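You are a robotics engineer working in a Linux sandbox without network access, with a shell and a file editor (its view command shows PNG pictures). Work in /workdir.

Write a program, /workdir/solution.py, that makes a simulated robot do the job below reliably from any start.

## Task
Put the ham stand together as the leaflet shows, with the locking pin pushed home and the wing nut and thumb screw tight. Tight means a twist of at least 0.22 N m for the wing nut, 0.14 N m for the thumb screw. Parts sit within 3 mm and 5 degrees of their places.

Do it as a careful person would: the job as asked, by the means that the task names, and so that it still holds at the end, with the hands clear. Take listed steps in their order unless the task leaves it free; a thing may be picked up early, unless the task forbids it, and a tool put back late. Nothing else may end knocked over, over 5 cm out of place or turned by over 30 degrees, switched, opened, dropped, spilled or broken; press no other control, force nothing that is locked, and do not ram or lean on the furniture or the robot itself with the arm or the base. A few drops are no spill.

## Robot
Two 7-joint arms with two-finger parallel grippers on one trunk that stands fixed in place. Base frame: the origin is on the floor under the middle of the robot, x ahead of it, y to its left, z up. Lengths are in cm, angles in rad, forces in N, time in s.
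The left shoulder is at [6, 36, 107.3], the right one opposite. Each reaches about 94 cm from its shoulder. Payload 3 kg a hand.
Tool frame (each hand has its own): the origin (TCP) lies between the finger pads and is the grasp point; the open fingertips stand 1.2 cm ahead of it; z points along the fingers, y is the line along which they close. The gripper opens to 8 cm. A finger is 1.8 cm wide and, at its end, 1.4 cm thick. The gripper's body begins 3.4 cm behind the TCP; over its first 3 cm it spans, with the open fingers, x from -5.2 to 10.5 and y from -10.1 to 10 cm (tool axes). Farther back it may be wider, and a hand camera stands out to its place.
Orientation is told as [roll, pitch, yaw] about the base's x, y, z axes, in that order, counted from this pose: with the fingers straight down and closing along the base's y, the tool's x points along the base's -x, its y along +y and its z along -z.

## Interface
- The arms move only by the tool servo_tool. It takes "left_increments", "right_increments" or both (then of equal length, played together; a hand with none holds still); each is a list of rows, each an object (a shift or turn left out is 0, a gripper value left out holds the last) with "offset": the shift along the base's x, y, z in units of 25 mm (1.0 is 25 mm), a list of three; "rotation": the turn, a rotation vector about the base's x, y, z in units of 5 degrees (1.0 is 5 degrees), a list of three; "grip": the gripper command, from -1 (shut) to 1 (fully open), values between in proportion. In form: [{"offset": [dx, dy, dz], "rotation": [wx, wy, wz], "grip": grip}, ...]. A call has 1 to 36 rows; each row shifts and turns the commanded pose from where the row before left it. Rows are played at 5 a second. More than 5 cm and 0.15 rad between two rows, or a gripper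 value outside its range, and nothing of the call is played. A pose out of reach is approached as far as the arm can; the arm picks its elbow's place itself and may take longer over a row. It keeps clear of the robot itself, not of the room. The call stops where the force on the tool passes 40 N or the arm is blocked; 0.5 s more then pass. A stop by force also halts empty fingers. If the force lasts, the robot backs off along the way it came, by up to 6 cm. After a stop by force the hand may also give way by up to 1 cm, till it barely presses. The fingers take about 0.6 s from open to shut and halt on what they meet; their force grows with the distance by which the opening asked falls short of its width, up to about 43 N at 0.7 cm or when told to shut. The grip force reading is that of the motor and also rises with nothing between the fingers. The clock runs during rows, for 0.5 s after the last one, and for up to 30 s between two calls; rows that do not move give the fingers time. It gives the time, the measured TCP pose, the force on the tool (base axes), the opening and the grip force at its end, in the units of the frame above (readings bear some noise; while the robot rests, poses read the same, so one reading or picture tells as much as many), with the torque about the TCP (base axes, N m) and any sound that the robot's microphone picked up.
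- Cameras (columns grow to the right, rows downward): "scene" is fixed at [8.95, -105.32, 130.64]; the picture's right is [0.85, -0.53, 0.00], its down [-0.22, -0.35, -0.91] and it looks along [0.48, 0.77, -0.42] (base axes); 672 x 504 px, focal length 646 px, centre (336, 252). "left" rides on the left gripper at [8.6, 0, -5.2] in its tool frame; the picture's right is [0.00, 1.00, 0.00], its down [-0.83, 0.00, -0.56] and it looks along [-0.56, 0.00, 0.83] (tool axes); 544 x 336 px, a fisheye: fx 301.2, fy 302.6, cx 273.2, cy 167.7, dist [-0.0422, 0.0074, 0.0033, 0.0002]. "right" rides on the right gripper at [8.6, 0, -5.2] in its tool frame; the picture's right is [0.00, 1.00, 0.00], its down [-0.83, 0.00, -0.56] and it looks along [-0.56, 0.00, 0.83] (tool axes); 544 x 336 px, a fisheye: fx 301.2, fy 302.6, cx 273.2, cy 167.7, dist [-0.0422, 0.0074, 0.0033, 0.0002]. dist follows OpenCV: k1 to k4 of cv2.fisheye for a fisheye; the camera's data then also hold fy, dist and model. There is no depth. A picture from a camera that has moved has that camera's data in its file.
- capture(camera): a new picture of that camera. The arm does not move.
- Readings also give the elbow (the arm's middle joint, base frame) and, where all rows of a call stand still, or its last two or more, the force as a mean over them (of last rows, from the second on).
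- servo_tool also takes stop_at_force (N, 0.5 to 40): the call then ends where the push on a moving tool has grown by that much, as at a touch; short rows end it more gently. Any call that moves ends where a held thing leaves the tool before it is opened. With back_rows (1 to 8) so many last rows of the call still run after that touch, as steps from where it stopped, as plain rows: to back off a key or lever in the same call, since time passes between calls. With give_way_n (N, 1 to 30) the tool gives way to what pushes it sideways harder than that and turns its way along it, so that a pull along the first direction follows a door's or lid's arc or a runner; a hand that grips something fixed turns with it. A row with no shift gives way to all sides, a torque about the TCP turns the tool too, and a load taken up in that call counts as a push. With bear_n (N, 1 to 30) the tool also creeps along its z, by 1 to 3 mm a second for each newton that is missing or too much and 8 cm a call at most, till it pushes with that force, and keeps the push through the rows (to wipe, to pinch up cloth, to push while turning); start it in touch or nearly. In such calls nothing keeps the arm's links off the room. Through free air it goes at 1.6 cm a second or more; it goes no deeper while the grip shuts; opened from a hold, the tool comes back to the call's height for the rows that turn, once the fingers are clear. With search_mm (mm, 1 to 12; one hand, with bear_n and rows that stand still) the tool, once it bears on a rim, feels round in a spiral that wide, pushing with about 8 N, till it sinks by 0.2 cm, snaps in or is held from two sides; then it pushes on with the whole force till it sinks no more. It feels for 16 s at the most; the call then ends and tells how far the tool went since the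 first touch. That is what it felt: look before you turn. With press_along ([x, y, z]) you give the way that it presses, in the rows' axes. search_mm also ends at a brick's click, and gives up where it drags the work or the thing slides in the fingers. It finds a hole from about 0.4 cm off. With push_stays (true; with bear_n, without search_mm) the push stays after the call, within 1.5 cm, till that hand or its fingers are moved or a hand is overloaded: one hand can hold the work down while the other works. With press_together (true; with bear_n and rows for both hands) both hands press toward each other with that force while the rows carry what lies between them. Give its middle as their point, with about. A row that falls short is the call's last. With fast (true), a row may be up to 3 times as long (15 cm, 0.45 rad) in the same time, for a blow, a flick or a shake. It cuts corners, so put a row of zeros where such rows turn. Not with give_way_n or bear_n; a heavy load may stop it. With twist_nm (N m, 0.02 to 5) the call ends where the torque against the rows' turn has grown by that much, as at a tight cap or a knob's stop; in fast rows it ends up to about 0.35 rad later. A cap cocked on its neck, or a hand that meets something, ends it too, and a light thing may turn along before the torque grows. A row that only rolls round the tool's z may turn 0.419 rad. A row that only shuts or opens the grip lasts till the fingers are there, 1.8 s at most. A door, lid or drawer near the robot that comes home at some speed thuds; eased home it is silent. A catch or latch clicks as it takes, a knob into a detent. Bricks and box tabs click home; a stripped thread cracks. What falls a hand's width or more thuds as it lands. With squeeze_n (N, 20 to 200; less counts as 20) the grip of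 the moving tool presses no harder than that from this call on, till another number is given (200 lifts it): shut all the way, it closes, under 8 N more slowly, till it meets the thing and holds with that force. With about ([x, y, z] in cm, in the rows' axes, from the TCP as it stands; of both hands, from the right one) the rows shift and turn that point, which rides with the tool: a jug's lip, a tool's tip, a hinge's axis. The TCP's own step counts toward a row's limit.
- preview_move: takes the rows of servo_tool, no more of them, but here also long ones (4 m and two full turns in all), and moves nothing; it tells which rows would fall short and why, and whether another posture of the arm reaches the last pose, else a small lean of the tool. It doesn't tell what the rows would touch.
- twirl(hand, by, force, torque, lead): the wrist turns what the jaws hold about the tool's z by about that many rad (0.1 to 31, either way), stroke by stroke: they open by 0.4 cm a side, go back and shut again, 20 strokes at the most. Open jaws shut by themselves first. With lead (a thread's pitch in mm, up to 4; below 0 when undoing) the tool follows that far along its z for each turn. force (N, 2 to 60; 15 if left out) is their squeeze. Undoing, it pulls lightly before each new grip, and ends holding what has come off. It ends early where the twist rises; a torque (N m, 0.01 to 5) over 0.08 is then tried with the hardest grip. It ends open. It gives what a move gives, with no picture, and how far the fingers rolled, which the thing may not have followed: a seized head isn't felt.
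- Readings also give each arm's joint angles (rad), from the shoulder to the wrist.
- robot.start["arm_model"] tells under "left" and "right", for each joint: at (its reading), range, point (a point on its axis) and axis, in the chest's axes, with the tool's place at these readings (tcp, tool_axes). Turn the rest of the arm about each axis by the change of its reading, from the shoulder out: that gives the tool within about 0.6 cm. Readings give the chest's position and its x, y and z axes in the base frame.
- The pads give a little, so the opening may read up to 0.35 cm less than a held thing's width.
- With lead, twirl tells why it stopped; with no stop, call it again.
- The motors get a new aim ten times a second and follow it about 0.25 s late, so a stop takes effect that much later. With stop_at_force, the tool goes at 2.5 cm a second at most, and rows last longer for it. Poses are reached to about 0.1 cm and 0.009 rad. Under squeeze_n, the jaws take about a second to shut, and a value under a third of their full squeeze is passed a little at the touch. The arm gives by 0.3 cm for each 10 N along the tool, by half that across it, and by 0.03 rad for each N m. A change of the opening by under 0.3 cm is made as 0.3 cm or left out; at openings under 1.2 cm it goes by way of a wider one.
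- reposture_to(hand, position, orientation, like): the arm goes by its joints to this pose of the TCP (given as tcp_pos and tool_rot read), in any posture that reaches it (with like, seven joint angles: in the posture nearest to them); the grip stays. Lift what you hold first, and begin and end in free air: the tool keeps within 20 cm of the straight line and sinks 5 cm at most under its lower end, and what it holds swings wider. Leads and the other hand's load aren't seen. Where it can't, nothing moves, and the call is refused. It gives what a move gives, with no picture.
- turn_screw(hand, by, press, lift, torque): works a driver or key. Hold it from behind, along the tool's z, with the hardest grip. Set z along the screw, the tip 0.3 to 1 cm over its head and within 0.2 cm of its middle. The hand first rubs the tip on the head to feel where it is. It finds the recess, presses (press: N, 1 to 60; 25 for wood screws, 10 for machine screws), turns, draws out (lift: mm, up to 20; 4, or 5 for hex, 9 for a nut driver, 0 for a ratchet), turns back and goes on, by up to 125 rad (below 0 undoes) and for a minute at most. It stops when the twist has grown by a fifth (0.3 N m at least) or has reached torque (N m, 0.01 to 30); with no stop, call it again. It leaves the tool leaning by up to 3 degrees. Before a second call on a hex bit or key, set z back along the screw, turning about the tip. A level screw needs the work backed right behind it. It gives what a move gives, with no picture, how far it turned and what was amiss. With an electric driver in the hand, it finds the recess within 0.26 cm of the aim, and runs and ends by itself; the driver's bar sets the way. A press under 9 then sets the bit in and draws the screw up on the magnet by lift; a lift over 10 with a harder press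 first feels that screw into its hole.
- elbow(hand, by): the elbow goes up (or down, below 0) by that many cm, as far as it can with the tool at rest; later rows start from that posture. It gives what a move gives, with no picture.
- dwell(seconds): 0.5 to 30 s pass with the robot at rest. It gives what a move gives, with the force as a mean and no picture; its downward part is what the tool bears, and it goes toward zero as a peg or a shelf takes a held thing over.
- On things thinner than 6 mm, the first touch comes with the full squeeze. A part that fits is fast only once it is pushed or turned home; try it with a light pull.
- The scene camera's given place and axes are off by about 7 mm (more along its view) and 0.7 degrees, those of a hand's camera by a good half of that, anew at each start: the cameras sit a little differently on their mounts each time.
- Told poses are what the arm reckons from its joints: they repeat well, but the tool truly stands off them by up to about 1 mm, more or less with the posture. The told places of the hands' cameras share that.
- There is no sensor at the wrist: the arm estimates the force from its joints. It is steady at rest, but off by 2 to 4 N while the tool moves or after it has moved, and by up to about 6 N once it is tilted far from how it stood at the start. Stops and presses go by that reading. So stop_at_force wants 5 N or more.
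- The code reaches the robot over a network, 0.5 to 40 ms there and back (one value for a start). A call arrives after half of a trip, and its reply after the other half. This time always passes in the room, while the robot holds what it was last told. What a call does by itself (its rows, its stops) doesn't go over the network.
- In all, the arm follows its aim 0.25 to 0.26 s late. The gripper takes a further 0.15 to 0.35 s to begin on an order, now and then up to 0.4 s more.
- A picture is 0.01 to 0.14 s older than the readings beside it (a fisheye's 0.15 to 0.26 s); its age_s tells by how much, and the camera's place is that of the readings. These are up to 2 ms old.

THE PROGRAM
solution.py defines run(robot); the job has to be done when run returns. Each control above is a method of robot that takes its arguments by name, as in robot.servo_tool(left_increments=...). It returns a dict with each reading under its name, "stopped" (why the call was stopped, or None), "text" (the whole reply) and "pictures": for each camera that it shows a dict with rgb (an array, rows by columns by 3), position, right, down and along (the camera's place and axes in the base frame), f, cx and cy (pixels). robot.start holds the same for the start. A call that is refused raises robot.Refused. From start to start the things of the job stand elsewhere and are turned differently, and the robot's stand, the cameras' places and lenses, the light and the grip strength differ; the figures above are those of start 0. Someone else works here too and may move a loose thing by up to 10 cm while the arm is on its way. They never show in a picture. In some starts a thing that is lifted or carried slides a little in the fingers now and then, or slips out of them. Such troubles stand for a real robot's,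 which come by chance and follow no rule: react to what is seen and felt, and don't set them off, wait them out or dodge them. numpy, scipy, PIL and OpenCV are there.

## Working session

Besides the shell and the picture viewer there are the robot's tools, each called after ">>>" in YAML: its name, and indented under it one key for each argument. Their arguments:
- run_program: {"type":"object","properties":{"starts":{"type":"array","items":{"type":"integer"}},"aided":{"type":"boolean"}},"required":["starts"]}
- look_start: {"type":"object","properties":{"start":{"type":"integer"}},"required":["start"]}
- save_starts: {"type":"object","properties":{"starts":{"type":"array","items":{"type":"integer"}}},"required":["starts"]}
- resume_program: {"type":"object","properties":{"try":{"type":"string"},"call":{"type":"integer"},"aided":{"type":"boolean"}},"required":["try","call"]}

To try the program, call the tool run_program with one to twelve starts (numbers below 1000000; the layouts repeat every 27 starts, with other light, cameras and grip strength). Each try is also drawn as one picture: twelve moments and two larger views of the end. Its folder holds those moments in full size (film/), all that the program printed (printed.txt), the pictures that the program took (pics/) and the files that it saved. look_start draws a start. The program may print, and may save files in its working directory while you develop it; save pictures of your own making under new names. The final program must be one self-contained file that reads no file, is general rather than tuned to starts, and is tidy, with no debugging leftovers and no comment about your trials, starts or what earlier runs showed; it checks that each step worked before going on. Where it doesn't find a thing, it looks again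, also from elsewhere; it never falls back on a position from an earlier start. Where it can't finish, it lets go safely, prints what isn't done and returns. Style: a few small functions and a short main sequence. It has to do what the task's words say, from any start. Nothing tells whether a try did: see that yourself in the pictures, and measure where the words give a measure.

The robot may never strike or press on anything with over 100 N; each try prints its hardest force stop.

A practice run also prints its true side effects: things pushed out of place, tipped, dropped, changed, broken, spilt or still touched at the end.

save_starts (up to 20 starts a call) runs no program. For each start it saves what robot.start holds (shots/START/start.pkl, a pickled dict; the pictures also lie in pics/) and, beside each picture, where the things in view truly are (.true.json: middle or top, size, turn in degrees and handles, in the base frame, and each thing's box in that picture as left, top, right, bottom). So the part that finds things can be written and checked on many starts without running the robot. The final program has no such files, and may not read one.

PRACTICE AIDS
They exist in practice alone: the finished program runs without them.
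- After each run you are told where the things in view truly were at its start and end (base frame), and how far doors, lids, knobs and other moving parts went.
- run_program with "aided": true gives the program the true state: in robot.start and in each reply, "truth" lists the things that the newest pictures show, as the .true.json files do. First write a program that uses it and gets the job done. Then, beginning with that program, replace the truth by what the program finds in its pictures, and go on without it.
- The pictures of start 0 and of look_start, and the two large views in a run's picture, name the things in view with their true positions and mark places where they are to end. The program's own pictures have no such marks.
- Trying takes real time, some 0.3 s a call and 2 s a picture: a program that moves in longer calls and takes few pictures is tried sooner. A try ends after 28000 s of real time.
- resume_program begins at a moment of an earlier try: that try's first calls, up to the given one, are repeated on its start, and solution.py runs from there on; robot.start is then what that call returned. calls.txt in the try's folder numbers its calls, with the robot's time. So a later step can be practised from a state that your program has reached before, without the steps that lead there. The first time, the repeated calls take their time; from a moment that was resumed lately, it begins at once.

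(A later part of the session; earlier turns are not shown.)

```bash
cd /workdir; cat src/f_bench.py
```

```text
# ---------------------------------------------------------------- the bench

TABLE = 80.
DOWN = turn(Y, 180)


def on_top(cm=.3, degrees=3.):
    return spread((cm, cm, .03), (.1, .1, degrees))


def in_place(thing):
    """The spread of something that should have stayed where it was seen."""
    return spread((.1, .1, .04), .4) if thing.name in LEAFLET else on_top(.1, .4)


def in_hand(arm, loose=1.):
    small = loose * (arm.held.shape.radius < 3)
    return spread((.15 * loose, .03, .1 * loose), (.5 + 3 * small, 3 * (loose + small), 1 + small), arm.tool)


class Bench:
    """The two arms and all that is known to stand before them."""

    def __init__(self, robot):
        self.arms = [Arm(robot, side) for side in ('left', 'right')]
        self.things, self.known, self.done, self.missing = {}, {}, [], []
        self.rounds, self.first, self.slides = itertools.count(), None, 0

    def to_do(self):
        return [name for name in LEAFLET if name not in self.done]

    def other(self, arm):
        return self.arms[arm is self.arms[0]]

    def fences(self, part=None):
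        """The table, and the room to keep out of: behind and beside the work, and where a missing part may be."""
        board, base = self.first = self.first or (self.things['board'].pose, self.things['base'].pose)
        back, end = 14.7, carry(inv(board), base[:3, 3])[0] + 23.4 + 8 * abs(board[:3, 1] @ base[:3, 0])
        if part:
            back = max(back, carry(inv(board) @ part.pose, part.shape.corners)[:, 1].max() + 1.5)
        bodies = [box(-80, 120, -45, 80, -30, 0), box(-60, 100, 40, 80, 0, 50), box(-60, -25, -12, 80, 0, 21),
                  prism(0, -60, 100, (back, 0), (back, 3.8), (back + 1.7, 5.4), (80, 5.4), (80, 0)),
                  prism(0, end, 120, (-14, 0), (0, 26.7), (80, 26.7), (80, 0))]
        if self.missing:
            bodies.append(box(-24, 22, -16, 20, 0, 1.4 + max(LEAFLET[name][0].high[2] for name in self.missing)))
        return [Thing('fence', Solid([body]), board) for body in bodies]

    def obstacles(self, arm=None, part=None):
        """All that is in an arm's way, but for the part it works on."""
        things = [thing for thing in (self.known | self.things).values() if thing is not part and not (arm and thing is arm.held)]
        return things + self.fences(part or arm and arm.aim) + ([self.other(arm).body()] if arm else [])

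    def travel(self, arm, to):
        arm.travel(to, self.obstacles(arm))

    def approach(self, arm, to, **options):
        """A straight move to a pose near by, if the arm has room there."""
        if arm.room(arm.chain.solve(to[None], arm.joints, pull=0)[0], self.obstacles(arm), to[None])[0] < -.4:
            raise Trouble('the %s arm has no room' % arm.side)
        arm.move(to, **options)

    def park(self, arm):
        """Takes an arm out of the way, and there brings its elbow back up if it has swung out."""
        rest = shift(36, -52 * arm.chain.mirror, 116) @ DOWN
        if apart(arm.tool, rest)[0] > 2:
            self.travel(arm, rest)
        if arm.swung > .6 and not arm.held:
            with contextlib.suppress(arm.robot.Refused):
                like = arm.chain.solve(rest[None])[0][0]
                arm.note(arm.robot.reposture_to(hand=arm.side, position=list(rest[:3, 3]), orientation=[0, 0, 0], like=list(like)))

    def park_both(self):
        """Parks the arms as far as they find a way, first the one that has come farther across."""
        for arm in 2 * sorted(self.arms, key=lambda arm: -arm.chain.mirror * arm.tool[1, 3]):
            with contextlib.suppress(Trouble, KeyError):
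                self.park(arm)

    def measure(self, loose, views, least=UNSEEN + .02):
        """Fits things to pictures and tells how well each agrees; one that scores too little keeps its pose."""
        others, poses = list(self.things.values()), [thing.pose for thing in loose]
        for thing in loose:
            rough_fit(thing, loose[thing], views, others)
        scores = fit(loose, views, others)
        for thing, score, before in zip(loose, scores, poses):
            thing.pose = thing.pose if score >= least else before
            for part in others:
                if part.name in self.done and thing.name in ('base', LEAFLET[part.name][1]):
                    part.pose = thing.pose @ inv(before) @ part.pose
        for arm in self.arms:
            if arm.held in loose:
                arm.hold = inv(arm.tool) @ arm.held.pose
        return scores

    def look(self, arm, point, distance, unlike=(), side=Z):
        """Takes a picture of a point from a free place on one side of it, unlike the places of some earlier pictures."""
        if not self.other(arm).held:
            self.park(self.other(arm))
        turns = [turn(Z, yaw) @ turn(Y, -pitch) @ DOWN for yaw in range(0, 360, 20) for pitch in (-30, -15, 0, 15, 30)]
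        aims = np.array([(0, -.1, 1), (0, -.12, 1.2), (0, -.14, 1.4), (-.5, -.14, 1.4), (.5, -.14, 1.4)]) * distance
        tools = np.array([shift(*point - carry(at @ arm.mount, aim)) @ at for at in turns for aim in aims])
        eyes, things = (tools @ arm.mount)[:, :3, 3], self.obstacles(arm)
        q, costs = arm.chain.solve(tools)
        costs += .3 * abs(q - arm.joints).sum(1) + 3 * (np.linalg.norm(side) - unit(eyes - point) @ side)
        costs += np.tile(np.linalg.norm(aims, axis=1) + abs(aims[:, 0]), len(turns)) * 4 / distance
        for view in unlike:
            costs += 2 * np.exp(-(np.array([apart(view.tool, at)[1] for at in tools]) / 50) ** 2)
            costs += 2 * np.exp(-(np.linalg.norm(eyes - view.camera[:3, 3], axis=1) / (.4 * distance)) ** 2)
        good = np.flatnonzero(np.isfinite(costs))
        room = arm.room(q[good], things, tools[good]) if len(good) else good
        costs[good] += np.where(room > MARGIN, 10 * (2.5 - room).clip(0), np.inf)
        costs[clearance(np.linspace(point + 4 * unit(eyes - point), eyes, 30, axis=1), [*self.things.values(), things[-1]]) < .5] = np.inf
        for k in np.argsort(costs)[:np.isfinite(costs).sum()][:20:5]:
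            with contextlib.suppress(NoWay):
                arm.travel(tools[k], things)
                return View(arm)
        raise NoWay('the %s arm finds no place to look from' % arm.side)

    def check(self, arm, thing, loose):
        """Refits a thing from where an arm stands; if it is too faint from there, from farther off.  The dark screw may stay faint."""
        here, least = arm.tool, UNSEEN - .1 * (thing.shape is SCREW)
        if self.measure({thing: loose}, [View(arm)])[0] < least:
            if self.measure({thing: loose}, self.looks(thing.middle, (16 + thing.shape.radius,) * 2, arm))[0] < least + .02:
                raise Trouble('the %s is not where it was' % thing.name)
            self.travel(arm, here)

    def looks(self, point, distances, arm=None):
        """Pictures of a point from different sides."""
        views = []
        for distance in distances:
            views.append(self.look(arm or self.arms[int(point[1] < 0)], point, distance, views))
        return views


def place_of(bench, part):
    _, receiver, place = LEAFLET[part.name]
    return bench.things[receiver].pose @ place


def like_place(bench, part):
    """The place of a round part on its receiver, turned as the part is."""
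    return LEAFLET[part.name][2] @ turn(Z, heading(inv(place_of(bench, part)) @ part.pose))


def offset(bench, part):
    """How far a part is out of its place along its way in and across it, and by how many degrees it is turned."""
    off, kind = inv(place_of(bench, part)) @ part.pose, part.shape
    if kind.fold == ROUND or kind is NUT:
        off = off @ turn(Z, -heading(off))
    return off[2, 3], np.hypot(*off[:2, 3]), min(apart(off, like)[1] for like in turns(kind.fold))


def seated(bench, part, out=0.):
    """Whether a part is in its place, or no farther than so much from it on its way in."""
    height, aside, angle = offset(bench, part)
    height += (part.shape is DISH) * np.radians(angle) * 4
    return -.45 < height < .25 + out and aside < .25 + out / 10 and angle < 4 + np.degrees(.1 / part.shape.radius) + 4 * out


# ---------------------------------------------------------------- finding things

def grid(centre, reach, step):
    """Spots on the table round a point."""
    spots = np.mgrid[-reach:reach:step, -reach:reach:step, :1].reshape(3, -1).T + (step / 2, step / 2, 0)
    return spots[np.linalg.norm(spots, axis=1) < reach] + (*centre[:2], TABLE)


def resting_spots(bench, centre, reach, step):
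    """Where a part may rest near a point and within reach: on the table, the board or the base, or on the crockery behind them."""
    spots, tops = grid(centre, reach, step), [bench.things['board'], bench.things['base']]
    spots = spots[np.min([np.linalg.norm((spots - arm.chain.points[0])[:, :2], axis=1) for arm in bench.arms], 0) < 94]
    bodies = [(top.pose, body.hull) for top in tops for body in top.shape.bodies]
    outside = np.array([np.maximum(local - hull.max_bound, hull.min_bound - local)[:, :2].max(1)
                        for at, hull in bodies for local in [carry(inv(at), spots)]])
    back = carry(inv(tops[0].pose), spots)[:, 1]
    levels = [(0, (outside.min(0) > -1.5) & (back > -16.5)), (3.7, back > 18)]
    levels += [(hull.max_bound[2], out < (1.5 if hull.min_bound[2] == 0 else .5)) for (_, hull), out in zip(bodies, outside)]
    return np.vstack([spots[where] + height * Z for height, where in levels])


def guesses(bench, thing, poses, spots, step, views):
    """Poses of a thing that the pictures speak for, each after its score; the best comes first."""
    others, found = [other for other in bench.things.values() if other is not thing], []
    for view in views:
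        view.discount(others)
    for thing.pose in search(thing.shape, poses, spots, step, views, 6):
        score, = bench.measure({thing: spread(.7 * step, np.degrees(step / thing.shape.radius))}, views, 0)
        if clearance(carry(thing.pose, thing.shape.corners)[None], others)[0] > -.5:
            found.append((score, thing.pose))
    for view in views:
        view.discount([])
    return sorted(found, key=first_of, reverse=True)


def calibrate(bench, views):
    """Fits the cameras' mounts along with all that has been found."""
    loose = {thing: spread(.1, 1) if thing.name in LEAFLET else on_top(.5, 2) for thing in bench.things.values()}
    return fit(loose, views, list(loose), (14, 10, 7, 5, 3, 2, 1.5, 1.5)[4 * (len(loose) > 2):], calibrate=True)


def find_tops(bench, old):
    """Finds the board and the base, first from afar, and tells the pictures that it took."""
    table = Thing('table', Solid([box(48, 150, -100, 100, 0, TABLE + 24)]), np.eye(4))
    aside = 3 * np.sin(2 * next(bench.rounds))
    for arm in bench.arms:
        arm.travel(shift(44, aside - 24 * arm.chain.mirror, TABLE + 40) @ DOWN, [table, bench.other(arm).body(), *old.values()])
    views, found = [View(arm) for arm in bench.arms], {}
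    for name, shape, yaws in (('board', BOARD, range(-135, -44, 3)), ('base', BASE, range(0, 360, 3))):
        top = Thing(name, shape, None)
        best = guesses(bench, top, [turn(Z, yaw) for yaw in yaws], grid((70, 0), 42, 1.2), 1.2, views)
        if not best or best[0][0] < FAINT:
            raise Trouble('the %s is not in sight' % name)
        top.pose = flat(best[0][1], TABLE)
        found[name] = top
    bench.things.update(found)
    for name, (kind, receiver, place) in LEAFLET.items():
        if name in bench.done:
            spin = heading(inv(old[receiver].pose) @ old[name].pose) * (kind is NUT)
            bench.things[name] = Thing(name, kind, bench.things[receiver].pose @ place @ turn(Z, spin))
    for arm, top in zip(bench.arms, found.values()):
        views += bench.looks(top.middle, (27,) * 4, arm)
    if bench.done:
        bench.measure({found['base']: on_top(1, 2)}, views)
    if calibrate(bench, views)[:2].min() < SEEN:
        raise Trouble('the board and the base are not clear in the pictures')
    return views


def confirm(bench, part, poses, views):
    """Whether the pictures show a part in one of some likely poses."""
    for part.pose in poses:
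        if bench.measure({part: spread((.15, .15, .05), 1.5)}, views)[0] > SEEN + .04:
            return True
    return False


def scrutinize(bench, part, at, step):
    """Looks closely where a part may be: the best score, which counts for less among the crockery, its pose and the pictures."""
    kind, part.pose = part.shape, at
    try:
        views = bench.looks(part.middle, (12 + 1.5 * kind.radius,) * 3)
    except Trouble:
        return 0, at, []
    spots = resting_spots(bench, part.middle, max(2.4, 1.1 * kind.radius), step)
    found = [(bench.measure({part: spread(step, np.degrees(step / kind.radius))}, views, 0)[0], part.pose)]
    found += guesses(bench, part, kind.headings(kind.leans, min(20, np.degrees(step / kind.radius))), spots, step, views)
    score, at = max(found, key=first_of)
    return score - .08 * (carry(inv(bench.first[0]) @ at, kind.middle)[1] > 18), at, views


def locate(bench, part, views, last):
    """Finds a part where it was last, or near there, or else anywhere in some pictures; tells those that it took of it."""
    kind, step = part.shape, min(1.2, part.shape.radius / 4.5)
    tried = [scrutinize(bench, part, at, .8 * step) for at in last]
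    areas = [(close, carry(at, kind.middle), 12, 3) for at, (_, _, close) in zip(last, tried)]
    for pictures, centre, reach, most in areas + [(views, carry(bench.things['board'].pose, (10, 4, 0)), 38 + 20 * len(last), 7)]:
        spots, found = resting_spots(bench, centre, reach, step), []
        for rest in kind.rests:
            if pictures and all(guess[0] < SURE for guess in tried + found):
                found += guesses(bench, part, kind.headings([rest], np.degrees(step / kind.radius)), spots, step, pictures)
        for _, at in sorted(found, key=first_of, reverse=True):
            if len(tried) < most and all(score < SURE and np.linalg.norm(carry(at - other, kind.middle)) > 1.2 for score, other, _ in tried):
                tried.append(scrutinize(bench, part, at, .8 * step))
    score, at, close = max(tried, key=first_of, default=(0, None, None))
    if score < (SEEN + .02 if kind.radius < 3 else SURE - .02):
        part.pose = next(iter(last), None)
        raise Trouble('the %s is not in sight' % part.name)
    part.pose = at
    return close


def review(bench, views):
    """Looks closely at the newest part of the stand, and strikes off one that is no longer in its place, unless a later one locks it there."""
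    newest = bench.things[bench.done[-1] if bench.done else 'base']
    views = views + bench.looks(newest.middle, (17, 17), bench.arms[1])
    scores = dict(zip(bench.things, calibrate(bench, views)))
    for name in list(bench.done):
        locked = name in ('upright', 'collar', 'washer') and max(bench.done, key=list(LEAFLET).index) != name
        if not locked and (scores[name] < FAINT or not seated(bench, bench.things[name])):
            bench.done.remove(name)
            raise Trouble('the %s is out of its place' % name)


def take_stock(bench, doubted):
    """Finds everything anew; a doubted part is not expected where it was."""
    old, bench.things = bench.known | bench.things, {}
    bench.known, bench.missing = old, sorted(bench.to_do(), key=lambda name: -LEAFLET[name][0].high[2])
    views = find_tops(bench, old)
    board = bench.things['board'].pose
    for name in list(bench.missing):
        part, likely = Thing(name, LEAFLET[name][0], None), [board @ HOLDERS[name]] if name in HOLDERS else []
        if name in old and name != doubted:
            likely += [old[name].pose, board @ inv(old['board'].pose) @ old[name].pose]
        if confirm(bench, part, likely, views[2:]):
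            bench.things[name] = part
            bench.missing.remove(name)
    while bench.missing:
        part = Thing(bench.missing[0], LEAFLET[bench.missing[0]][0], None)
        views += locate(bench, part, views[:10], [old[part.name].pose] if part.name in old else [])
        bench.things[bench.missing.pop(0)] = part
    review(bench, views)
```

```bash
cd /workdir; cat src/g_steps.py
```

```text
# ---------------------------------------------------------------- carrying

def opening(tool, width, things):
    """The opening of the jaws round a width that leaves most room on both sides of the fingers."""
    def tightness(wide):
        rooms = [clearance(carry(tool, hand_points(wide))[None], [thing], far=1.)[0] for thing in things] + [(wide - width) / 2 - .1]
        return np.exp(-np.array(rooms) / .15).sum() - wide / 100

    return min(np.minimum(8, width + np.array([.6, .8, 1.1, 1.5, 2])), key=tightness)


def level(part):
    """Of the like poses of a lying round part, takes the one whose line of closing is level."""
    axis = part.pose[:3, 2]
    if part.shape.fold == ROUND and abs(axis[2]) < .95:
        across = unit(np.cross(Z, axis))
        part.pose = pose(part.pose[:3, 3], np.c_[np.cross(across, axis), across, axis])


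def seize(bench, arm, part, grasp):
    """Shuts the jaws on a part, after a look at it from close by, with the fingertips just clear of what it lies on."""
    arm.aim = part
    arm.shunned.append(part.pose @ grasp.tool)
    things = bench.obstacles(arm)
    arm.grip(opening(part.pose @ grasp.tool, grasp.width, things))
    arm.travel(part.pose @ grasp.tool @ shift(z=-grasp.back), things)
    bench.check(arm, part, on_top(.25, np.degrees(.25 / part.shape.radius)))
    tool = part.pose @ grasp.tool
    bench.approach(arm, tool @ shift(z=-grasp.back))
    arm.move(tool @ shift(z=-2), step=.7)
    arm.move(tool, step=.5, stop_at_force=10)
    if apart(arm.tool, tool)[0] > .5:
        raise Trouble('the hand met something on its way to the ' + part.name)
    depths = np.arange(-.1, grasp.sink + .01, .05)
    rooms = clearances(tool @ [shift(z=depth) for depth in depths], hand_points(grasp.width), bench.obstacles(arm, part), .2)
    arm.settle(tool @ shift(z=depths[np.argmax(rooms + depths / 4)]))
    arm.grip(0, squeeze_n=200)
    if abs(arm.width + .08 - grasp.width) > .4:
        raise Trouble('the jaws missed the ' + part.name)


def take(bench, leg, part):
    """Takes hold of a part by the grasp of a leg."""
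    arm, grasp = leg.arm, leg.grasp
    bench.park(bench.other(arm))
    if arm.swung > 1:
        bench.park(arm)
    part.pose = visit(arm, part.shape, leg.source, [grasp], bench.obstacles(arm, part))[1][0]
    seize(bench, arm, part, grasp)
    arm.held, arm.hold, arm.leg = part, inv(arm.tool) @ part.pose, leg._replace(source=Stop(part.pose, LIFT), grasp=righted(grasp))
    arm.hold[1, 3] -= (arm.hold @ grasp.tool)[1, 3]
    arm.hold = turn(X, grasp.skew) @ arm.hold


def refit_held(bench, arm, views):
    """Refits the held part; it has slid in the jaws only if it then agrees clearly better with the pictures."""
    shown = sum(view.outline(arm.held, bench.things.values())[3].sum() for view in views)
    best, = bench.measure({arm.held: in_hand(arm, .3)}, views)
    for loose in () if arm.leg.grasp.blind else (1.2, 4):
        least = max(SEEN if arm.held.shape.radius < 3 else FAINT, best + .05 + 8 / (shown + 1))
        score, = bench.measure({arm.held: in_hand(arm, loose)}, views, least)
        best = score if score >= least else best


def pick(bench, leg, part):
    take(bench, leg, part)
    leg.arm.move(shift(*leg.source.way) @ leg.arm.tool, step=.7)
    refit_held(bench, leg.arm, [View(leg.arm)])


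def withdraw(bench, arm, part):
    """Opens the jaws and draws the hand back from a part."""
    arm.held = None
    arm.grip(opening(arm.tool, arm.width + .1, bench.obstacles(arm)))
    points = carry(inv(arm.tool) @ part.pose, part.shape.skin)
    arm.move(arm.tool @ shift(z=min(-3.5, points[abs(points[:, 0]) < 2.2, 2].min(initial=0) - 2.5)), step=1)


def align(bench, arm, receiver, place, way):
    """Moves the held part to a way before a place on a receiver, by the look of both; tells that place.

    If the way is level, the other hand's camera looks on from the side, where it has room.
    """
    part, watchers = arm.held, [arm]
    if abs(unit(way)[2]) < .5:
        with contextlib.suppress(NoWay):
            watchers.append(bench.look(bench.other(arm), part.pose[:3, 3], 18, side=8 * receiver.pose[:3, 0] + 4 * unit(way)).arm)
    for least in (FAINT, 0):
        views = [View(watcher) for watcher in watchers]
        refit_held(bench, arm, views)
        steep, loose = max(.1, -views[0].camera[2, 2]), in_place(receiver)
        if bench.measure({receiver: steep * loose}, views)[0] < least and bench.measure({receiver: 2 * loose}, views, 1)[0] < least:
            raise Trouble('the %s is not where it was' % receiver.name)
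        bench.approach(arm, shift(*way) @ receiver.pose @ place @ inv(arm.hold), step=.5)
    return receiver.pose @ place


def hover(bench, arm, stop, receiver, over):
    """Brings the held part so far over a stop and tells where it is to go."""
    place = inv(receiver.pose) @ visit(arm, arm.held.shape, stop, [arm.leg.grasp], bench.obstacles(arm))[1][0]
    bench.travel(arm, shift(*stop.way) @ receiver.pose @ place @ inv(arm.hold))
    return align(bench, arm, receiver, place, unit(stop.way) * (over + .3))


def lower(arm, goal, over):
    """Lowers the held part to a pose, feeling round if it lands on a rim; once it is well in, it may fall the rest of the way."""
    def height():
        return (arm.held.pose - goal)[2, 3]

    arm.settle(shift(z=over + .2) @ goal @ inv(arm.hold))
    if arm.move(shift(z=-.1) @ goal @ inv(arm.hold), step=.2, stop_at_force=6):
        arm.bear(-Z, 5)
        if height() > max(.15, over - .5):
            arm.bear(-Z, 6, rows=2, search_mm=3)
        if height() > .3:
            arm.move(shift(z=-.1 - height()) @ arm.tool, step=.2, stop_at_force=8)
    if height() > max(.45, .6 * over):
        arm.move(shift(z=over + 1 - height()) @ arm.tool, step=.4)
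        raise Trouble('the %s does not go down' % arm.held.name)
    arm.held.pose = goal


def put_down(bench, arm, stop):
    """Leaves the held part at a stop on the board, the base or the table, and sees how it has come to rest."""
    part = arm.held
    top = min((bench.things[name] for name in ('board', 'base')), key=lambda top: clearance(stop.pose[None, None, :3, 3], [top], far=50.))
    if part.name in HOLDERS and apart(stop.pose, top.pose @ HOLDERS[part.name])[0] < .5:
        lower(arm, hover(bench, arm, stop, top, part.shape.stroke), part.shape.stroke)
    else:
        goal = hover(bench, arm, stop, top, .6)
        arm.move(shift(z=-.1) @ goal @ inv(arm.hold), step=.2, stop_at_force=6)
        part.pose = goal
    withdraw(bench, arm, part)
    if bench.measure({part: spread((.2, .2, .1), np.degrees(.2 / part.shape.radius))}, [View(arm)])[0] < SEEN + .04:
        locate(bench, part, [], [part.pose])


def stops_for(bench, part):
    """Where a part can wait."""
    board, base = bench.things['board'], bench.things['base']
    tops = [(board, [(x, y, 1.4) for x in (-14, -7, 0, 7, 14) for y in (-11, -4, 3)]),
            (base, [(x, y, 2.8) for x in (-18, -8, 0, 8) for y in (-5.6, 5.6)] + [(0, 0, 2.32), (8, 0, 2.8)])]
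    return waysides(part.shape, tops, bench.obstacles(None, part))


def move_aside(bench, part, suits):
    """Takes a loose part to a stop far from the base where it suits; tells whether there is one."""
    level(part)
    for stop in sorted(stops_for(bench, part), key=lambda stop: -apart(stop.pose, bench.things['base'].pose)[0]):
        leg = plan(bench.arms, part.shape, Stop(part.pose, LIFT), stop, [], bench.obstacles(None, part), bench.arms)
        if leg.cost < 15 and suits(Thing(part.name, part.shape, stop.pose)):
            pick(bench, leg, part)
            put_down(bench, leg.arm, stop)
            return True
    return False


def make_room(bench, part, target, leg_for, limit):
    """Moves a loose neighbour away if a part can then be carried at a cost under a limit; tells whether it did."""
    def suits(ghost):
        return clearance(points, [ghost], far=9.)[0] > 8 and leg_for(rest + [ghost]).cost < limit

    points = np.vstack([carry(at, part.shape.skin) for at in (part.pose, target.pose)])[None]
    loose = [bench.things[name] for name in bench.to_do() if name != part.name]
    for other in sorted(loose, key=lambda other: clearance(points, [other], far=30.))[:3]:
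        rest = [thing for thing in bench.obstacles(None, part) if thing is not other]
        if leg_for(rest).cost < limit and move_aside(bench, other, suits):
            return True
    return False


def fetch(bench, part, target, hands):
    """Gets a part into one of the hands by a grasp that suits its target, with stops on the way if need be; tells the arm."""
    def leg_for(things):
        return plan(bench.arms, part.shape, Stop(part.pose, LIFT), target, stops_for(bench, part), things, hands)

    for _ in range(5):
        level(part)
        leg = leg_for(bench.obstacles(None, part))
        if leg.cost > 25 and make_room(bench, part, target, leg_for, leg.cost - 12):
            continue
        if not leg.arm:
            raise Trouble('there is no way to grasp the %s and carry it to its place' % part.name)
        pick(bench, leg, part)
        if leg.target is target:
            return leg.arm
        put_down(bench, leg.arm, leg.target)
    raise Trouble('the %s gets no nearer to its place' % part.name)
```

```bash
cd /workdir; cat src/h_job.py
```

```text
# ---------------------------------------------------------------- the steps

PITCH, THREAD = .125, .8                            # how far the threads lead in a turn, and the screw's in all
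BINDING, NUT_TWIST, SCREW_TWIST = .36, .42, .3      # N m
ASTRIDE, WRING = 5.4, 32                            # the opening round the wing nut, and the degrees of a last stroke
# Degrees by which the jaws lag behind the nut's wings, their width then and a cost: behind the wings, on their tips, on the hub.
PURCHASES = [(55, 1.5, 0), (42, 1.5, 0), (23, 3.7, 1), (16, 3.8, 2), (8, 3.9, 12), (80, 1.5, 25), (105, 1.5, 30)]
KEY = shift(-13.5, 0, 6.75)
FAR, NEAR = 76.5, -9.
STUD = [Grasp(shift(-.6, 0, 21.35 + abs(tilt) / 110) @ turn(Z, yaw) @ turn(Y, tilt) @ DOWN, .62, 3.5, abs(tilt) / 10)
        for yaw in range(0, 360, 30) for tilt in (-15, 0, 15)]
LEANS = [turn(Z, yaw) @ turn(Y, tilt) @ turn(Z, roll) @ DOWN for yaw in range(45, 121, 15) for tilt in (30, 45, 60) for roll in (0, 180)]
PROPS = np.array([shift(-13.5, 3.2 - carry(lean, box(-.9, .9, -1.4, 1.4, 0, 1.25))[:, 1].min(), 6) @ lean for lean in LEANS])


def inspect(bench, arm, part, out=0., pushed=.08):
    """Checks by eye that a part is seated on its receiver, which may have been pushed so far; in doubt, from more sides."""
    views, receiver, nut = [View(arm)], bench.things[LEAFLET[part.name][1]], part.shape is NUT
    loose = spread((.12, .12, .2), (1, 1, 6)) if nut else spread(.15, np.degrees(.1 / part.shape.radius))
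    for part.pose in [part.pose] * 3:
        if nut:
            part.pose = max([(bench.measure({part: loose}, views)[0], part.pose) for part.pose in part.pose @ turns(24)[:12]], key=first_of)[1]
        score, _ = bench.measure({part: loose, receiver: on_top(pushed, 4 * pushed)}, views)
        if score > (SURE + .04 - .04 * len(views) if nut else SEEN) and seated(bench, part, out):
            return
        if len(views) < 3:
            views.append(bench.look(arm, part.middle, 14 + part.shape.radius, views))
    raise Trouble('the %s is not in its place' % part.name)


def target_of(bench, part):
    """The stop at which a part is let go: its place, but the washer falls the last bit down its stud."""
    kind, goal = part.shape, place_of(bench, part)
    return Stop(goal @ shift(z=.35 * (kind is WASHER)), goal[:3, 2] * (kind.stroke + 1.2), 0, 2 * ROUND if kind is NUT else None, True)


def offer(bench, part, hands=None):
    """Brings a part before its place; tells the arm and the place."""
    target = target_of(bench, part)
    arm = fetch(bench, part, target, hands or bench.arms)
    return arm, hover(bench, arm, target, bench.things[LEAFLET[part.name][1]], part.shape.stroke)


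def stand_in(bench, part):
    """Stands a part in or on the part that takes it."""
    if not seated(bench, part):
        arm, goal = offer(bench, part)
        lower(arm, goal, part.shape.stroke)
        part.pose = goal @ shift(z=(inv(goal) @ place_of(bench, part))[2, 3])
        withdraw(bench, arm, part)
        inspect(bench, arm, part)


def base_path(bench):
    """Poses by which the base slides to the table's near edge if it stands far off, or with its socket by the leaflet."""
    base = bench.things['base'].pose
    board = flat(bench.first[0], base[2, 3])
    backward = base[:3, 0] @ board[:3, 0] < 0
    goal = board @ shift(38.4 if backward else 40, NEAR) @ turn(Z, 180 * backward)
    far, step = np.linalg.norm((base @ KEY)[:2, 3] - bench.arms[1].chain.points[0, :2]) > FAR, gap(base, goal)
    if 'upright' in bench.done or bench.slides > 1 or not (far or backward) or apart(base @ KEY, goal @ KEY)[0] < 1.3:
        return []
    return [nudge(base, k * step) for k in np.linspace(0, 1, int(np.linalg.norm(step * (1, 1, 0, 0, 0, 20)) / .7) + 2)]


def slide_base(bench, path):
    """Slides the base along a path with the right fingers as a key in its socket; the left camera sees how it follows."""
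    base, (watcher, arm) = bench.things['base'], bench.arms
    swept = [Thing('base', BASE, at) for at in path[1:]]
    for part in [bench.things[name] for name in bench.to_do()]:
        if clearance(carry(part.pose, part.shape.skin)[None], swept)[0] < .5 and clearance(carry(part.pose, part.shape.skin)[None], [base])[0] > .3:
            move_aside(bench, part, lambda ghost: clearance(carry(ghost.pose, ghost.shape.skin)[None], swept)[0] > 2)
    hold = key = min((KEY @ turn(Z, yaw) @ DOWN for yaw in (90, -90)), key=lambda key: arm.chain.solve(path @ key)[1].max())
    bench.park(arm)
    bench.travel(watcher, bench.first[0] @ shift(-2, -14, 34) @ DOWN)
    arm.grip(2)
    bench.travel(arm, shift(z=4) @ base.pose @ key)
    bench.check(arm, base, on_top())
    arm.move(shift(z=2) @ base.pose @ key, step=.5)
    try:
        if arm.move(base.pose @ key, step=.3, stop_at_force=8):
            raise Trouble('the fingers do not go into the socket')
        for piece in np.array_split(np.array(path[1:] + path[-1:] * 8), len(path) // 8 + 2):
            stopped = arm.follow(between([arm.tool, *piece @ hold], .7))
            views, found = [View(watcher)], []
            for lag in range(-20, 21, 8):
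                base.pose = flat(arm.tool @ inv(KEY @ turn(Z, lag) @ inv(KEY) @ key), base.pose[2, 3])
                found.append((bench.measure({base: on_top(.7, 3)}, views)[0], base.pose))
            score, base.pose = max(found, key=first_of)
            if stopped or score < SEEN:
                raise Trouble('the base does not slide')
            hold = flat(inv(base.pose) @ arm.tool @ DOWN, KEY[2, 3]) @ DOWN
        arm.move(base.pose @ key, step=.3)
        bench.slides += 1
    finally:
        arm.move(shift(z=4) @ arm.tool, step=.7)


def cornered(bench, part):
    """Whether a small part lies so close before the board that the jaws can hardly take it, and the board can still give way."""
    board = bench.things['board'].pose
    x, y, _ = carry(inv(board), part.middle)
    if part.shape.radius > 3 or abs(x) > 21 or y > -12.5 or (inv(bench.first[0]) @ board)[1, 3] > 1:
        return False
    level(part)
    return all(visit(arm, part.shape, Stop(part.pose, LIFT), part.shape.grasps, bench.obstacles(None, part))[0].min() > 7 for arm in bench.arms)


def shove_board(bench):
    """Pushes the board back a little with both open fingers on its front edge."""
    board = bench.things['board'].pose
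    tools = np.array([board @ shift(x, -14, 1.65) @ turn(Z, yaw) @ DOWN for x in range(-4, 4) for yaw in (90, -90)])
    costs = [tool_costs(arm, tools, 8 - SLACK, LIFT, bench.obstacles()) + abs(carry(inv(board), tools[:, :3, 3])[:, 0] + 1) for arm in bench.arms]
    side, best = np.unravel_index(np.argmin(costs), np.shape(costs))
    arm, tool = bench.arms[side], tools[best]
    bench.park(bench.other(arm))
    arm.grip(8)
    bench.travel(arm, shift(*LIFT) @ tool)
    if not arm.move(tool, step=.5, stop_at_force=8):
        arm.move(shift(*2.8 * board[:3, 1]) @ tool, step=.1, stop_at_force=20)
    arm.move(shift(*LIFT - .3 * board[:3, 1]) @ arm.tool, step=.7)


def push_home(bench, arm, pin, firmly):
    """Pushes the held pin along its hole, ever harder and at last firmly; where it meets the rim, it tries again a little aside."""
    base, place = bench.things['base'], like_place(bench, pin)
    for most, aside in itertools.product((19, 24), (Z / 4, X / 4, -X / 4, -Z / 4, 0 * Z)):
        for force in (10, 15, 19, 24, 28):
            left = [np.inf, offset(bench, pin)[0]]
            while -1.5 < left[-1] < left[-2] - .25 and (force <= most or left[-1] < 4.2):
                arm.bear(-place_of(bench, pin)[:3, 2], force, rows=6)
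                left.append(offset(bench, pin)[0])
            if left[-1] < .2 and force >= firmly:
                return
        if offset(bench, pin)[0] < 4.2:
            return
        arm.settle(base.pose @ shift(*aside) @ place @ shift(z=PIN.stroke + .6) @ inv(arm.hold))
    arm.move(base.pose @ place @ shift(z=PIN.stroke + 1.5) @ inv(arm.hold), step=.3)
    raise Trouble('the pin does not go in')


def brace(bench, arm, keep_out):
    """Holds the stand against the pin's push: down by the upright's stud, or else with shut fingers behind the socket.

    Tells whether the hand presses down.
    """
    upright, things = bench.things['upright'], bench.obstacles(arm) + [keep_out]
    costs, _ = visit(arm, UPRIGHT, Stop(upright.pose, LIFT), STUD, things)
    if costs.min() < 30:
        seize(bench, arm, upright, STUD[costs.argmin()])
        arm.bear(-Z, 20, rows=10, push_stays=True)
        return True
    tools = bench.things['base'].pose @ PROPS
    costs = tool_costs(arm, shift(*.3 * upright.pose[:3, 1]) @ tools, -SLACK, LIFT / 2, things)
    if np.isinf(costs.min()):
        raise Trouble('the %s hand has no room to hold the stand' % arm.side)
    arm.grip(0)
    bench.travel(arm, tools[costs.argmin()] @ shift(z=-BACK))
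    arm.move(tools[costs.argmin()], step=.3, stop_at_force=7)
    return False


def lock(bench, pin):
    """Pushes the pin home with the hand on the socket's side while the other one holds the stand down."""
    if seated(bench, pin, -.1):
        return
    arm, helper = bench.arms[::1 if bench.things['base'].pose[1, 0] < 0 else -1]
    if seated(bench, pin, PIN.stroke - 1):
        level(pin)
        leg = plan([arm], PIN, Stop(pin.pose, Z / 10), Stop(place_of(bench, pin), Z / 10), [], bench.obstacles(None, pin), [arm])
        if not leg.arm:
            raise Trouble('there is no way to grasp the pin')
        take(bench, leg, pin)
    else:
        _, goal = offer(bench, pin, [arm])
        arm.move(goal @ shift(z=PIN.stroke - .3) @ inv(arm.hold), step=.2, stop_at_force=6)
    pressing = brace(bench, helper, arm.body(bench.things['base'].pose @ like_place(bench, pin) @ inv(arm.hold)))
    push_home(bench, arm, pin, 19 if pressing else 28)
    withdraw(bench, arm, pin)
    if pressing:
        helper.bear(-Z, 2, rows=4)
    withdraw(bench, helper, bench.things['upright'])
    inspect(bench, helper, pin, -.04, .25 if pressing else .4)


def leave_on_thread(bench, arm, part, out):
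    """Lets the held part go only if it bears on its thread, no farther out than so much."""
    arm.bear(-Z, 5, rows=10)
    if offset(bench, part)[0] > out + .1:
        arm.bear(-Z, 6, rows=2, search_mm=3)
    if not .3 < offset(bench, part)[0] < out + .4:
        arm.move(shift(z=part.shape.stroke + 1 - offset(bench, part)[0]) @ arm.tool, step=.4)
        raise Trouble('the %s does not meet its thread' % part.name)
    withdraw(bench, arm, part)
    inspect(bench, arm, part, out)


def turning_room(bench, part, reach, leans, counts):
    """The arm that can best turn a part from above, its tool's pose on the seat as a stroke begins, and the stroke in degrees."""
    options = []
    for arm, lean in itertools.product(bench.arms, leans):
        tools = np.array([shift(z=reach) @ turn(Z, -yaw) @ turn(Y, lean) @ DOWN for yaw in range(0, 360, 10)])
        costs = tool_costs(arm, place_of(bench, part) @ tools, part.shape.grasps[0].width + .7, Z * part.shape.stroke, bench.obstacles(None, part))
        for first, count in itertools.product(range(len(tools)), counts):
            options.append((np.roll(costs, -first)[:count + 1].max() + 25 / count + abs(lean) / 4, arm, tools[first], 10 * count))
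    cost, *best = min(options, key=first_of)
    if np.isinf(cost):
        raise Trouble('no hand has room to turn the ' + part.name)
    return best


def straddle(bench, arm, part, first, width):
    """Brings the open jaws round a part that stands on its thread."""
    def tool():
        return place_of(bench, part) @ shift(z=max(0, offset(bench, part)[0])) @ first

    receiver = bench.things[LEAFLET[part.name][1]]
    bench.park(bench.other(arm))
    arm.grip(width)
    bench.travel(arm, tool() @ shift(z=-3))
    bench.check(arm, receiver, in_place(receiver))
    bench.approach(arm, tool(), step=.7)
    return tool


def wring(arm, torque):
    """Shuts the jaws and turns on in small steps; tells whether the twist has got up to a torque, or has long stayed close to it."""
    idle, twists = arm.twist(4), [0]
    arm.grip(0, squeeze_n=200)
    while arm.width > 1 and len(twists) * 4 <= WRING and min(twists[-2:]) < torque and not arm.roll(4):
        twists.append(arm.twist(2) - idle)
    return min(twists[-2:]) >= torque or np.convolve(twists, np.ones(3) / 3).max() > .78 * torque


def run_down(bench, nut):
    """Turns the wing nut down its stud, stroke by stroke, till it binds or should have."""
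    arm, first, arc = turning_room(bench, nut, 1.7, (0, 10, -10), (6, 8, 10))
    tool, left, stopped = straddle(bench, arm, nut, first, ASTRIDE), offset(bench, nut)[0], ''
    while left > -.2 and (not stopped or 'left the tool' in stopped):
        stopped = arm.roll(arc, [jaws(0)], squeeze_n=34, twist_nm=BINDING)
        turned = heading(tool() @ inv(arm.tool))
        left -= PITCH * max(turned, 20) / 360
        nut.pose = place_of(bench, nut) @ shift(z=max(left, 0))
        arm.roll(-turned, [jaws(ASTRIDE)], [row_for(nudge(arm.tool, np.r_[0 * Z, np.radians(turned) * Z]), tool())])
    withdraw(bench, arm, nut)
    inspect(bench, arm, nut, NUT.stroke - .2)


def tighten(bench, nut):
    """Takes the wing nut where the jaws have the best purchase on it, leaning away from the collar if need be, and wrings it."""
    place, things = place_of(bench, nut), bench.obstacles(None, nut)
    spin, options = heading(inv(place) @ nut.pose), []
    for arm, (lag, width, cost) in itertools.product(bench.arms, PURCHASES):
        tools = np.array([shift(z=1) @ turn(Z, spin + side + lag) @ turn(Y, lean) @ turn(X, cant) @ DOWN @ shift(z=-.7)
                          for side in (90, -90) for lean in range(-30, 31, 10) for cant in (-12, 0, 12)])
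        costs = np.max([tool_costs(arm, place @ turn(Z, -yaw) @ tools, wide - SLACK, Z / 10, things)
                        for yaw, wide in ((0, ASTRIDE), (0, width), (WRING, width), (WRING, ASTRIDE))], 0)
        options += zip(costs + cost + 6 * np.arccos(-tools[:, 2, 2].clip(-1, 1)), itertools.repeat(arm), tools)
    cost, arm, first = min(options, key=first_of)
    if np.isinf(cost):
        raise Trouble('no hand has room to tighten the wing nut')
    arm.shunned.append(straddle(bench, arm, nut, first, ASTRIDE)())
    tight = wring(arm, NUT_TWIST)
    arm.grip(ASTRIDE)
    withdraw(bench, arm, nut)
    inspect(bench, arm, nut, .15 if tight else NUT.stroke - .2)
    return tight


def spin_on(bench, nut):
    """Sets the wing nut on the stud and turns it down till it is tight."""
    if not seated(bench, nut, NUT.stroke - .2):
        arm, goal = offer(bench, nut)
        arm.settle(goal @ shift(z=NUT.stroke + .2) @ inv(arm.hold))
        leave_on_thread(bench, arm, nut, NUT.stroke - .2)
    for _ in range(5):
        run_down(bench, nut)
        if seated(bench, nut, .15) and (tighten(bench, nut) or tighten(bench, nut)):
            return
    raise Trouble('the wing nut does not get tight')


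def drive_in(bench, screw):
    """Stands the thumb screw in the collar's boss and turns it down till it is tight."""
    def twirl():
        stopped = arm.note(arm.robot.twirl(hand=arm.side, by=31, force=20, torque=SCREW_TWIST, lead=10 * PITCH))['stopped']
        arm.roll(min(0, arm.wrist_room()[1] - WRING - 10))
        return stopped

    if not seated(bench, screw, THREAD + .3):
        arm, goal = offer(bench, screw)
        lower(arm, goal @ shift(z=THREAD), SCREW.stroke - THREAD)
        leave_on_thread(bench, arm, screw, THREAD + .3)
    arm, first, _ = turning_room(bench, screw, 3.6, (0,), (20,))
    straddle(bench, arm, screw, first @ turn(Z, 100), 4.2)
    if not any(twirl() and wring(arm, SCREW_TWIST) for _ in range(8)):
        raise Trouble('the thumb screw does not get tight')
    screw.pose = place_of(bench, screw)
    withdraw(bench, arm, screw)
    inspect(bench, arm, screw)


STEPS = {PIN: lock, NUT: spin_on, SCREW: drive_in}


# ---------------------------------------------------------------- the job

ATTEMPTS = 7


def shed(bench, arm):
    """Puts what a hand holds back where it was, or else down at a free stop, or else just down."""
    part, grasp = arm.held, arm.leg.grasp._replace(tool=inv(arm.hold))
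    arm.leg = arm.leg._replace(grasp=grasp)
    stops = (stop for stop in [arm.leg.source] + stops_for(bench, part)
             if visit(arm, part.shape, stop, [grasp], bench.obstacles(arm))[0][0] < np.inf)
    for stop in itertools.islice(stops, 3):
        with contextlib.suppress(Trouble):
            put_down(bench, arm, stop)
        if not arm.held:
            return
    with contextlib.suppress(NoWay):
        bench.travel(arm, shift(*LIFT) @ arm.leg.source.pose @ inv(arm.hold))
    arm.move(shift(z=TABLE - carry(part.pose, part.shape.corners)[:, 2].min()) @ arm.tool, step=.3, stop_at_force=6)


def let_go(bench):
    """After trouble: frees the hands and draws them back."""
    for arm in sorted(bench.arms, key=lambda arm: bool(arm.held)):
        with contextlib.suppress(Trouble, arm.robot.Refused):
            if arm.held and not seated(bench, arm.held, max(0, arm.held.shape.stroke - 1)):
                shed(bench, arm)
        arm.held = None
        if arm.tool[2, 3] < TABLE + 34:
            arm.grip(opening(arm.tool, arm.width, bench.known.values()))
            arm.move(arm.tool @ shift(z=-3.5), step=.7, stop_at_force=15)
    bench.park_both()


def install(bench, name):
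    STEPS.get(LEAFLET[name][0], stand_in)(bench, bench.things[name])
    bench.done.append(name)
    for arm in bench.arms:
        arm.shunned.clear()


def work(bench, doubted):
    """Looks at everything and does what is left; tells whether nothing was."""
    take_stock(bench, doubted)
    left, path = bench.to_do(), base_path(bench)
    if path:
        return slide_base(bench, path)
    for name in left:
        if cornered(bench, bench.things[name]):
            return shove_board(bench)
        install(bench, name)
    return not left


def run(robot):
    bench, rounds, doubted = Bench(robot), collections.Counter(), None
    while rounds[len(bench.done)] < ATTEMPTS:
        rounds[len(bench.done)] += 1
        try:
            if work(bench, doubted):
                break
            doubted = None
        except (Trouble, robot.Refused) as trouble:
            print('Trouble:', trouble)
            doubted = next(iter(bench.to_do()), None)
            let_go(bench)
    bench.park_both()
    print('Not done: ' + ', '.join(bench.to_do()) if bench.to_do() else 'The ham stand is together.')
```

```bash
cd /workdir; sed -n 78,104p runs/043_start245/calls.txt | cut -c1-330; cat v1.py; ls runs/043_start245/pics | grep png | sed -n 24,40p | tr '\n' ' '
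```

```text
78 271.1 s servo_tool
79 275.3 s servo_tool
80 276.8 s servo_tool
81 282.7 s servo_tool
82 283.7 s dwell
83 283.7 s capture
84 285.3 s servo_tool
85 287.2 s servo_tool
86 289.1 s servo_tool
87 290.1 s dwell
88 290.1 s capture
89 292.5 s servo_tool
90 293.5 s dwell
91 293.5 s capture
92 295.1 s servo_tool
93 296.1 s dwell
94 296.2 s capture
95 297.5 s servo_tool
96 298.5 s dwell
97 298.5 s capture
98 300.7 s servo_tool
99 301.6 s servo_tool
100 303.5 s servo_tool
101 309.6 s servo_tool
102 311.5 s servo_tool
103 315.7 s servo_tool
104 319.9 s servo_tool
from harness import *
L=getlog(sys.argv[1]); ims=[]; size=int(sys.argv[3]) if len(sys.argv)>3 else 530
for i in eval(sys.argv[2]):
    l=L[i]; v=Offline(l); T=things_of(l); f=[T[k] for k in l.get('fits',{}) if k in T]
    crop=[t for t in f if t.name not in('base','board','upright')] if len(sys.argv)>4 else None
    ims.append(picture(v,f,T.values(),size,crop or None,pad=int(sys.argv[4]) if len(sys.argv)>4 else 0,label='%d n%d %s %s'%(i%len(L),l['n'],l['side'],l['tag'])))
tile(ims); print(len(L))
084_left.png 088_left.png 093_right.png 096_right.png 103_right.png 109_left.png 112_left.png 115_left.png 118_left.png 131_left.png 133_right.png 138_left.png 141_left.png 144_left.png 148_left.png 152_right.png 157_right.png 
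```

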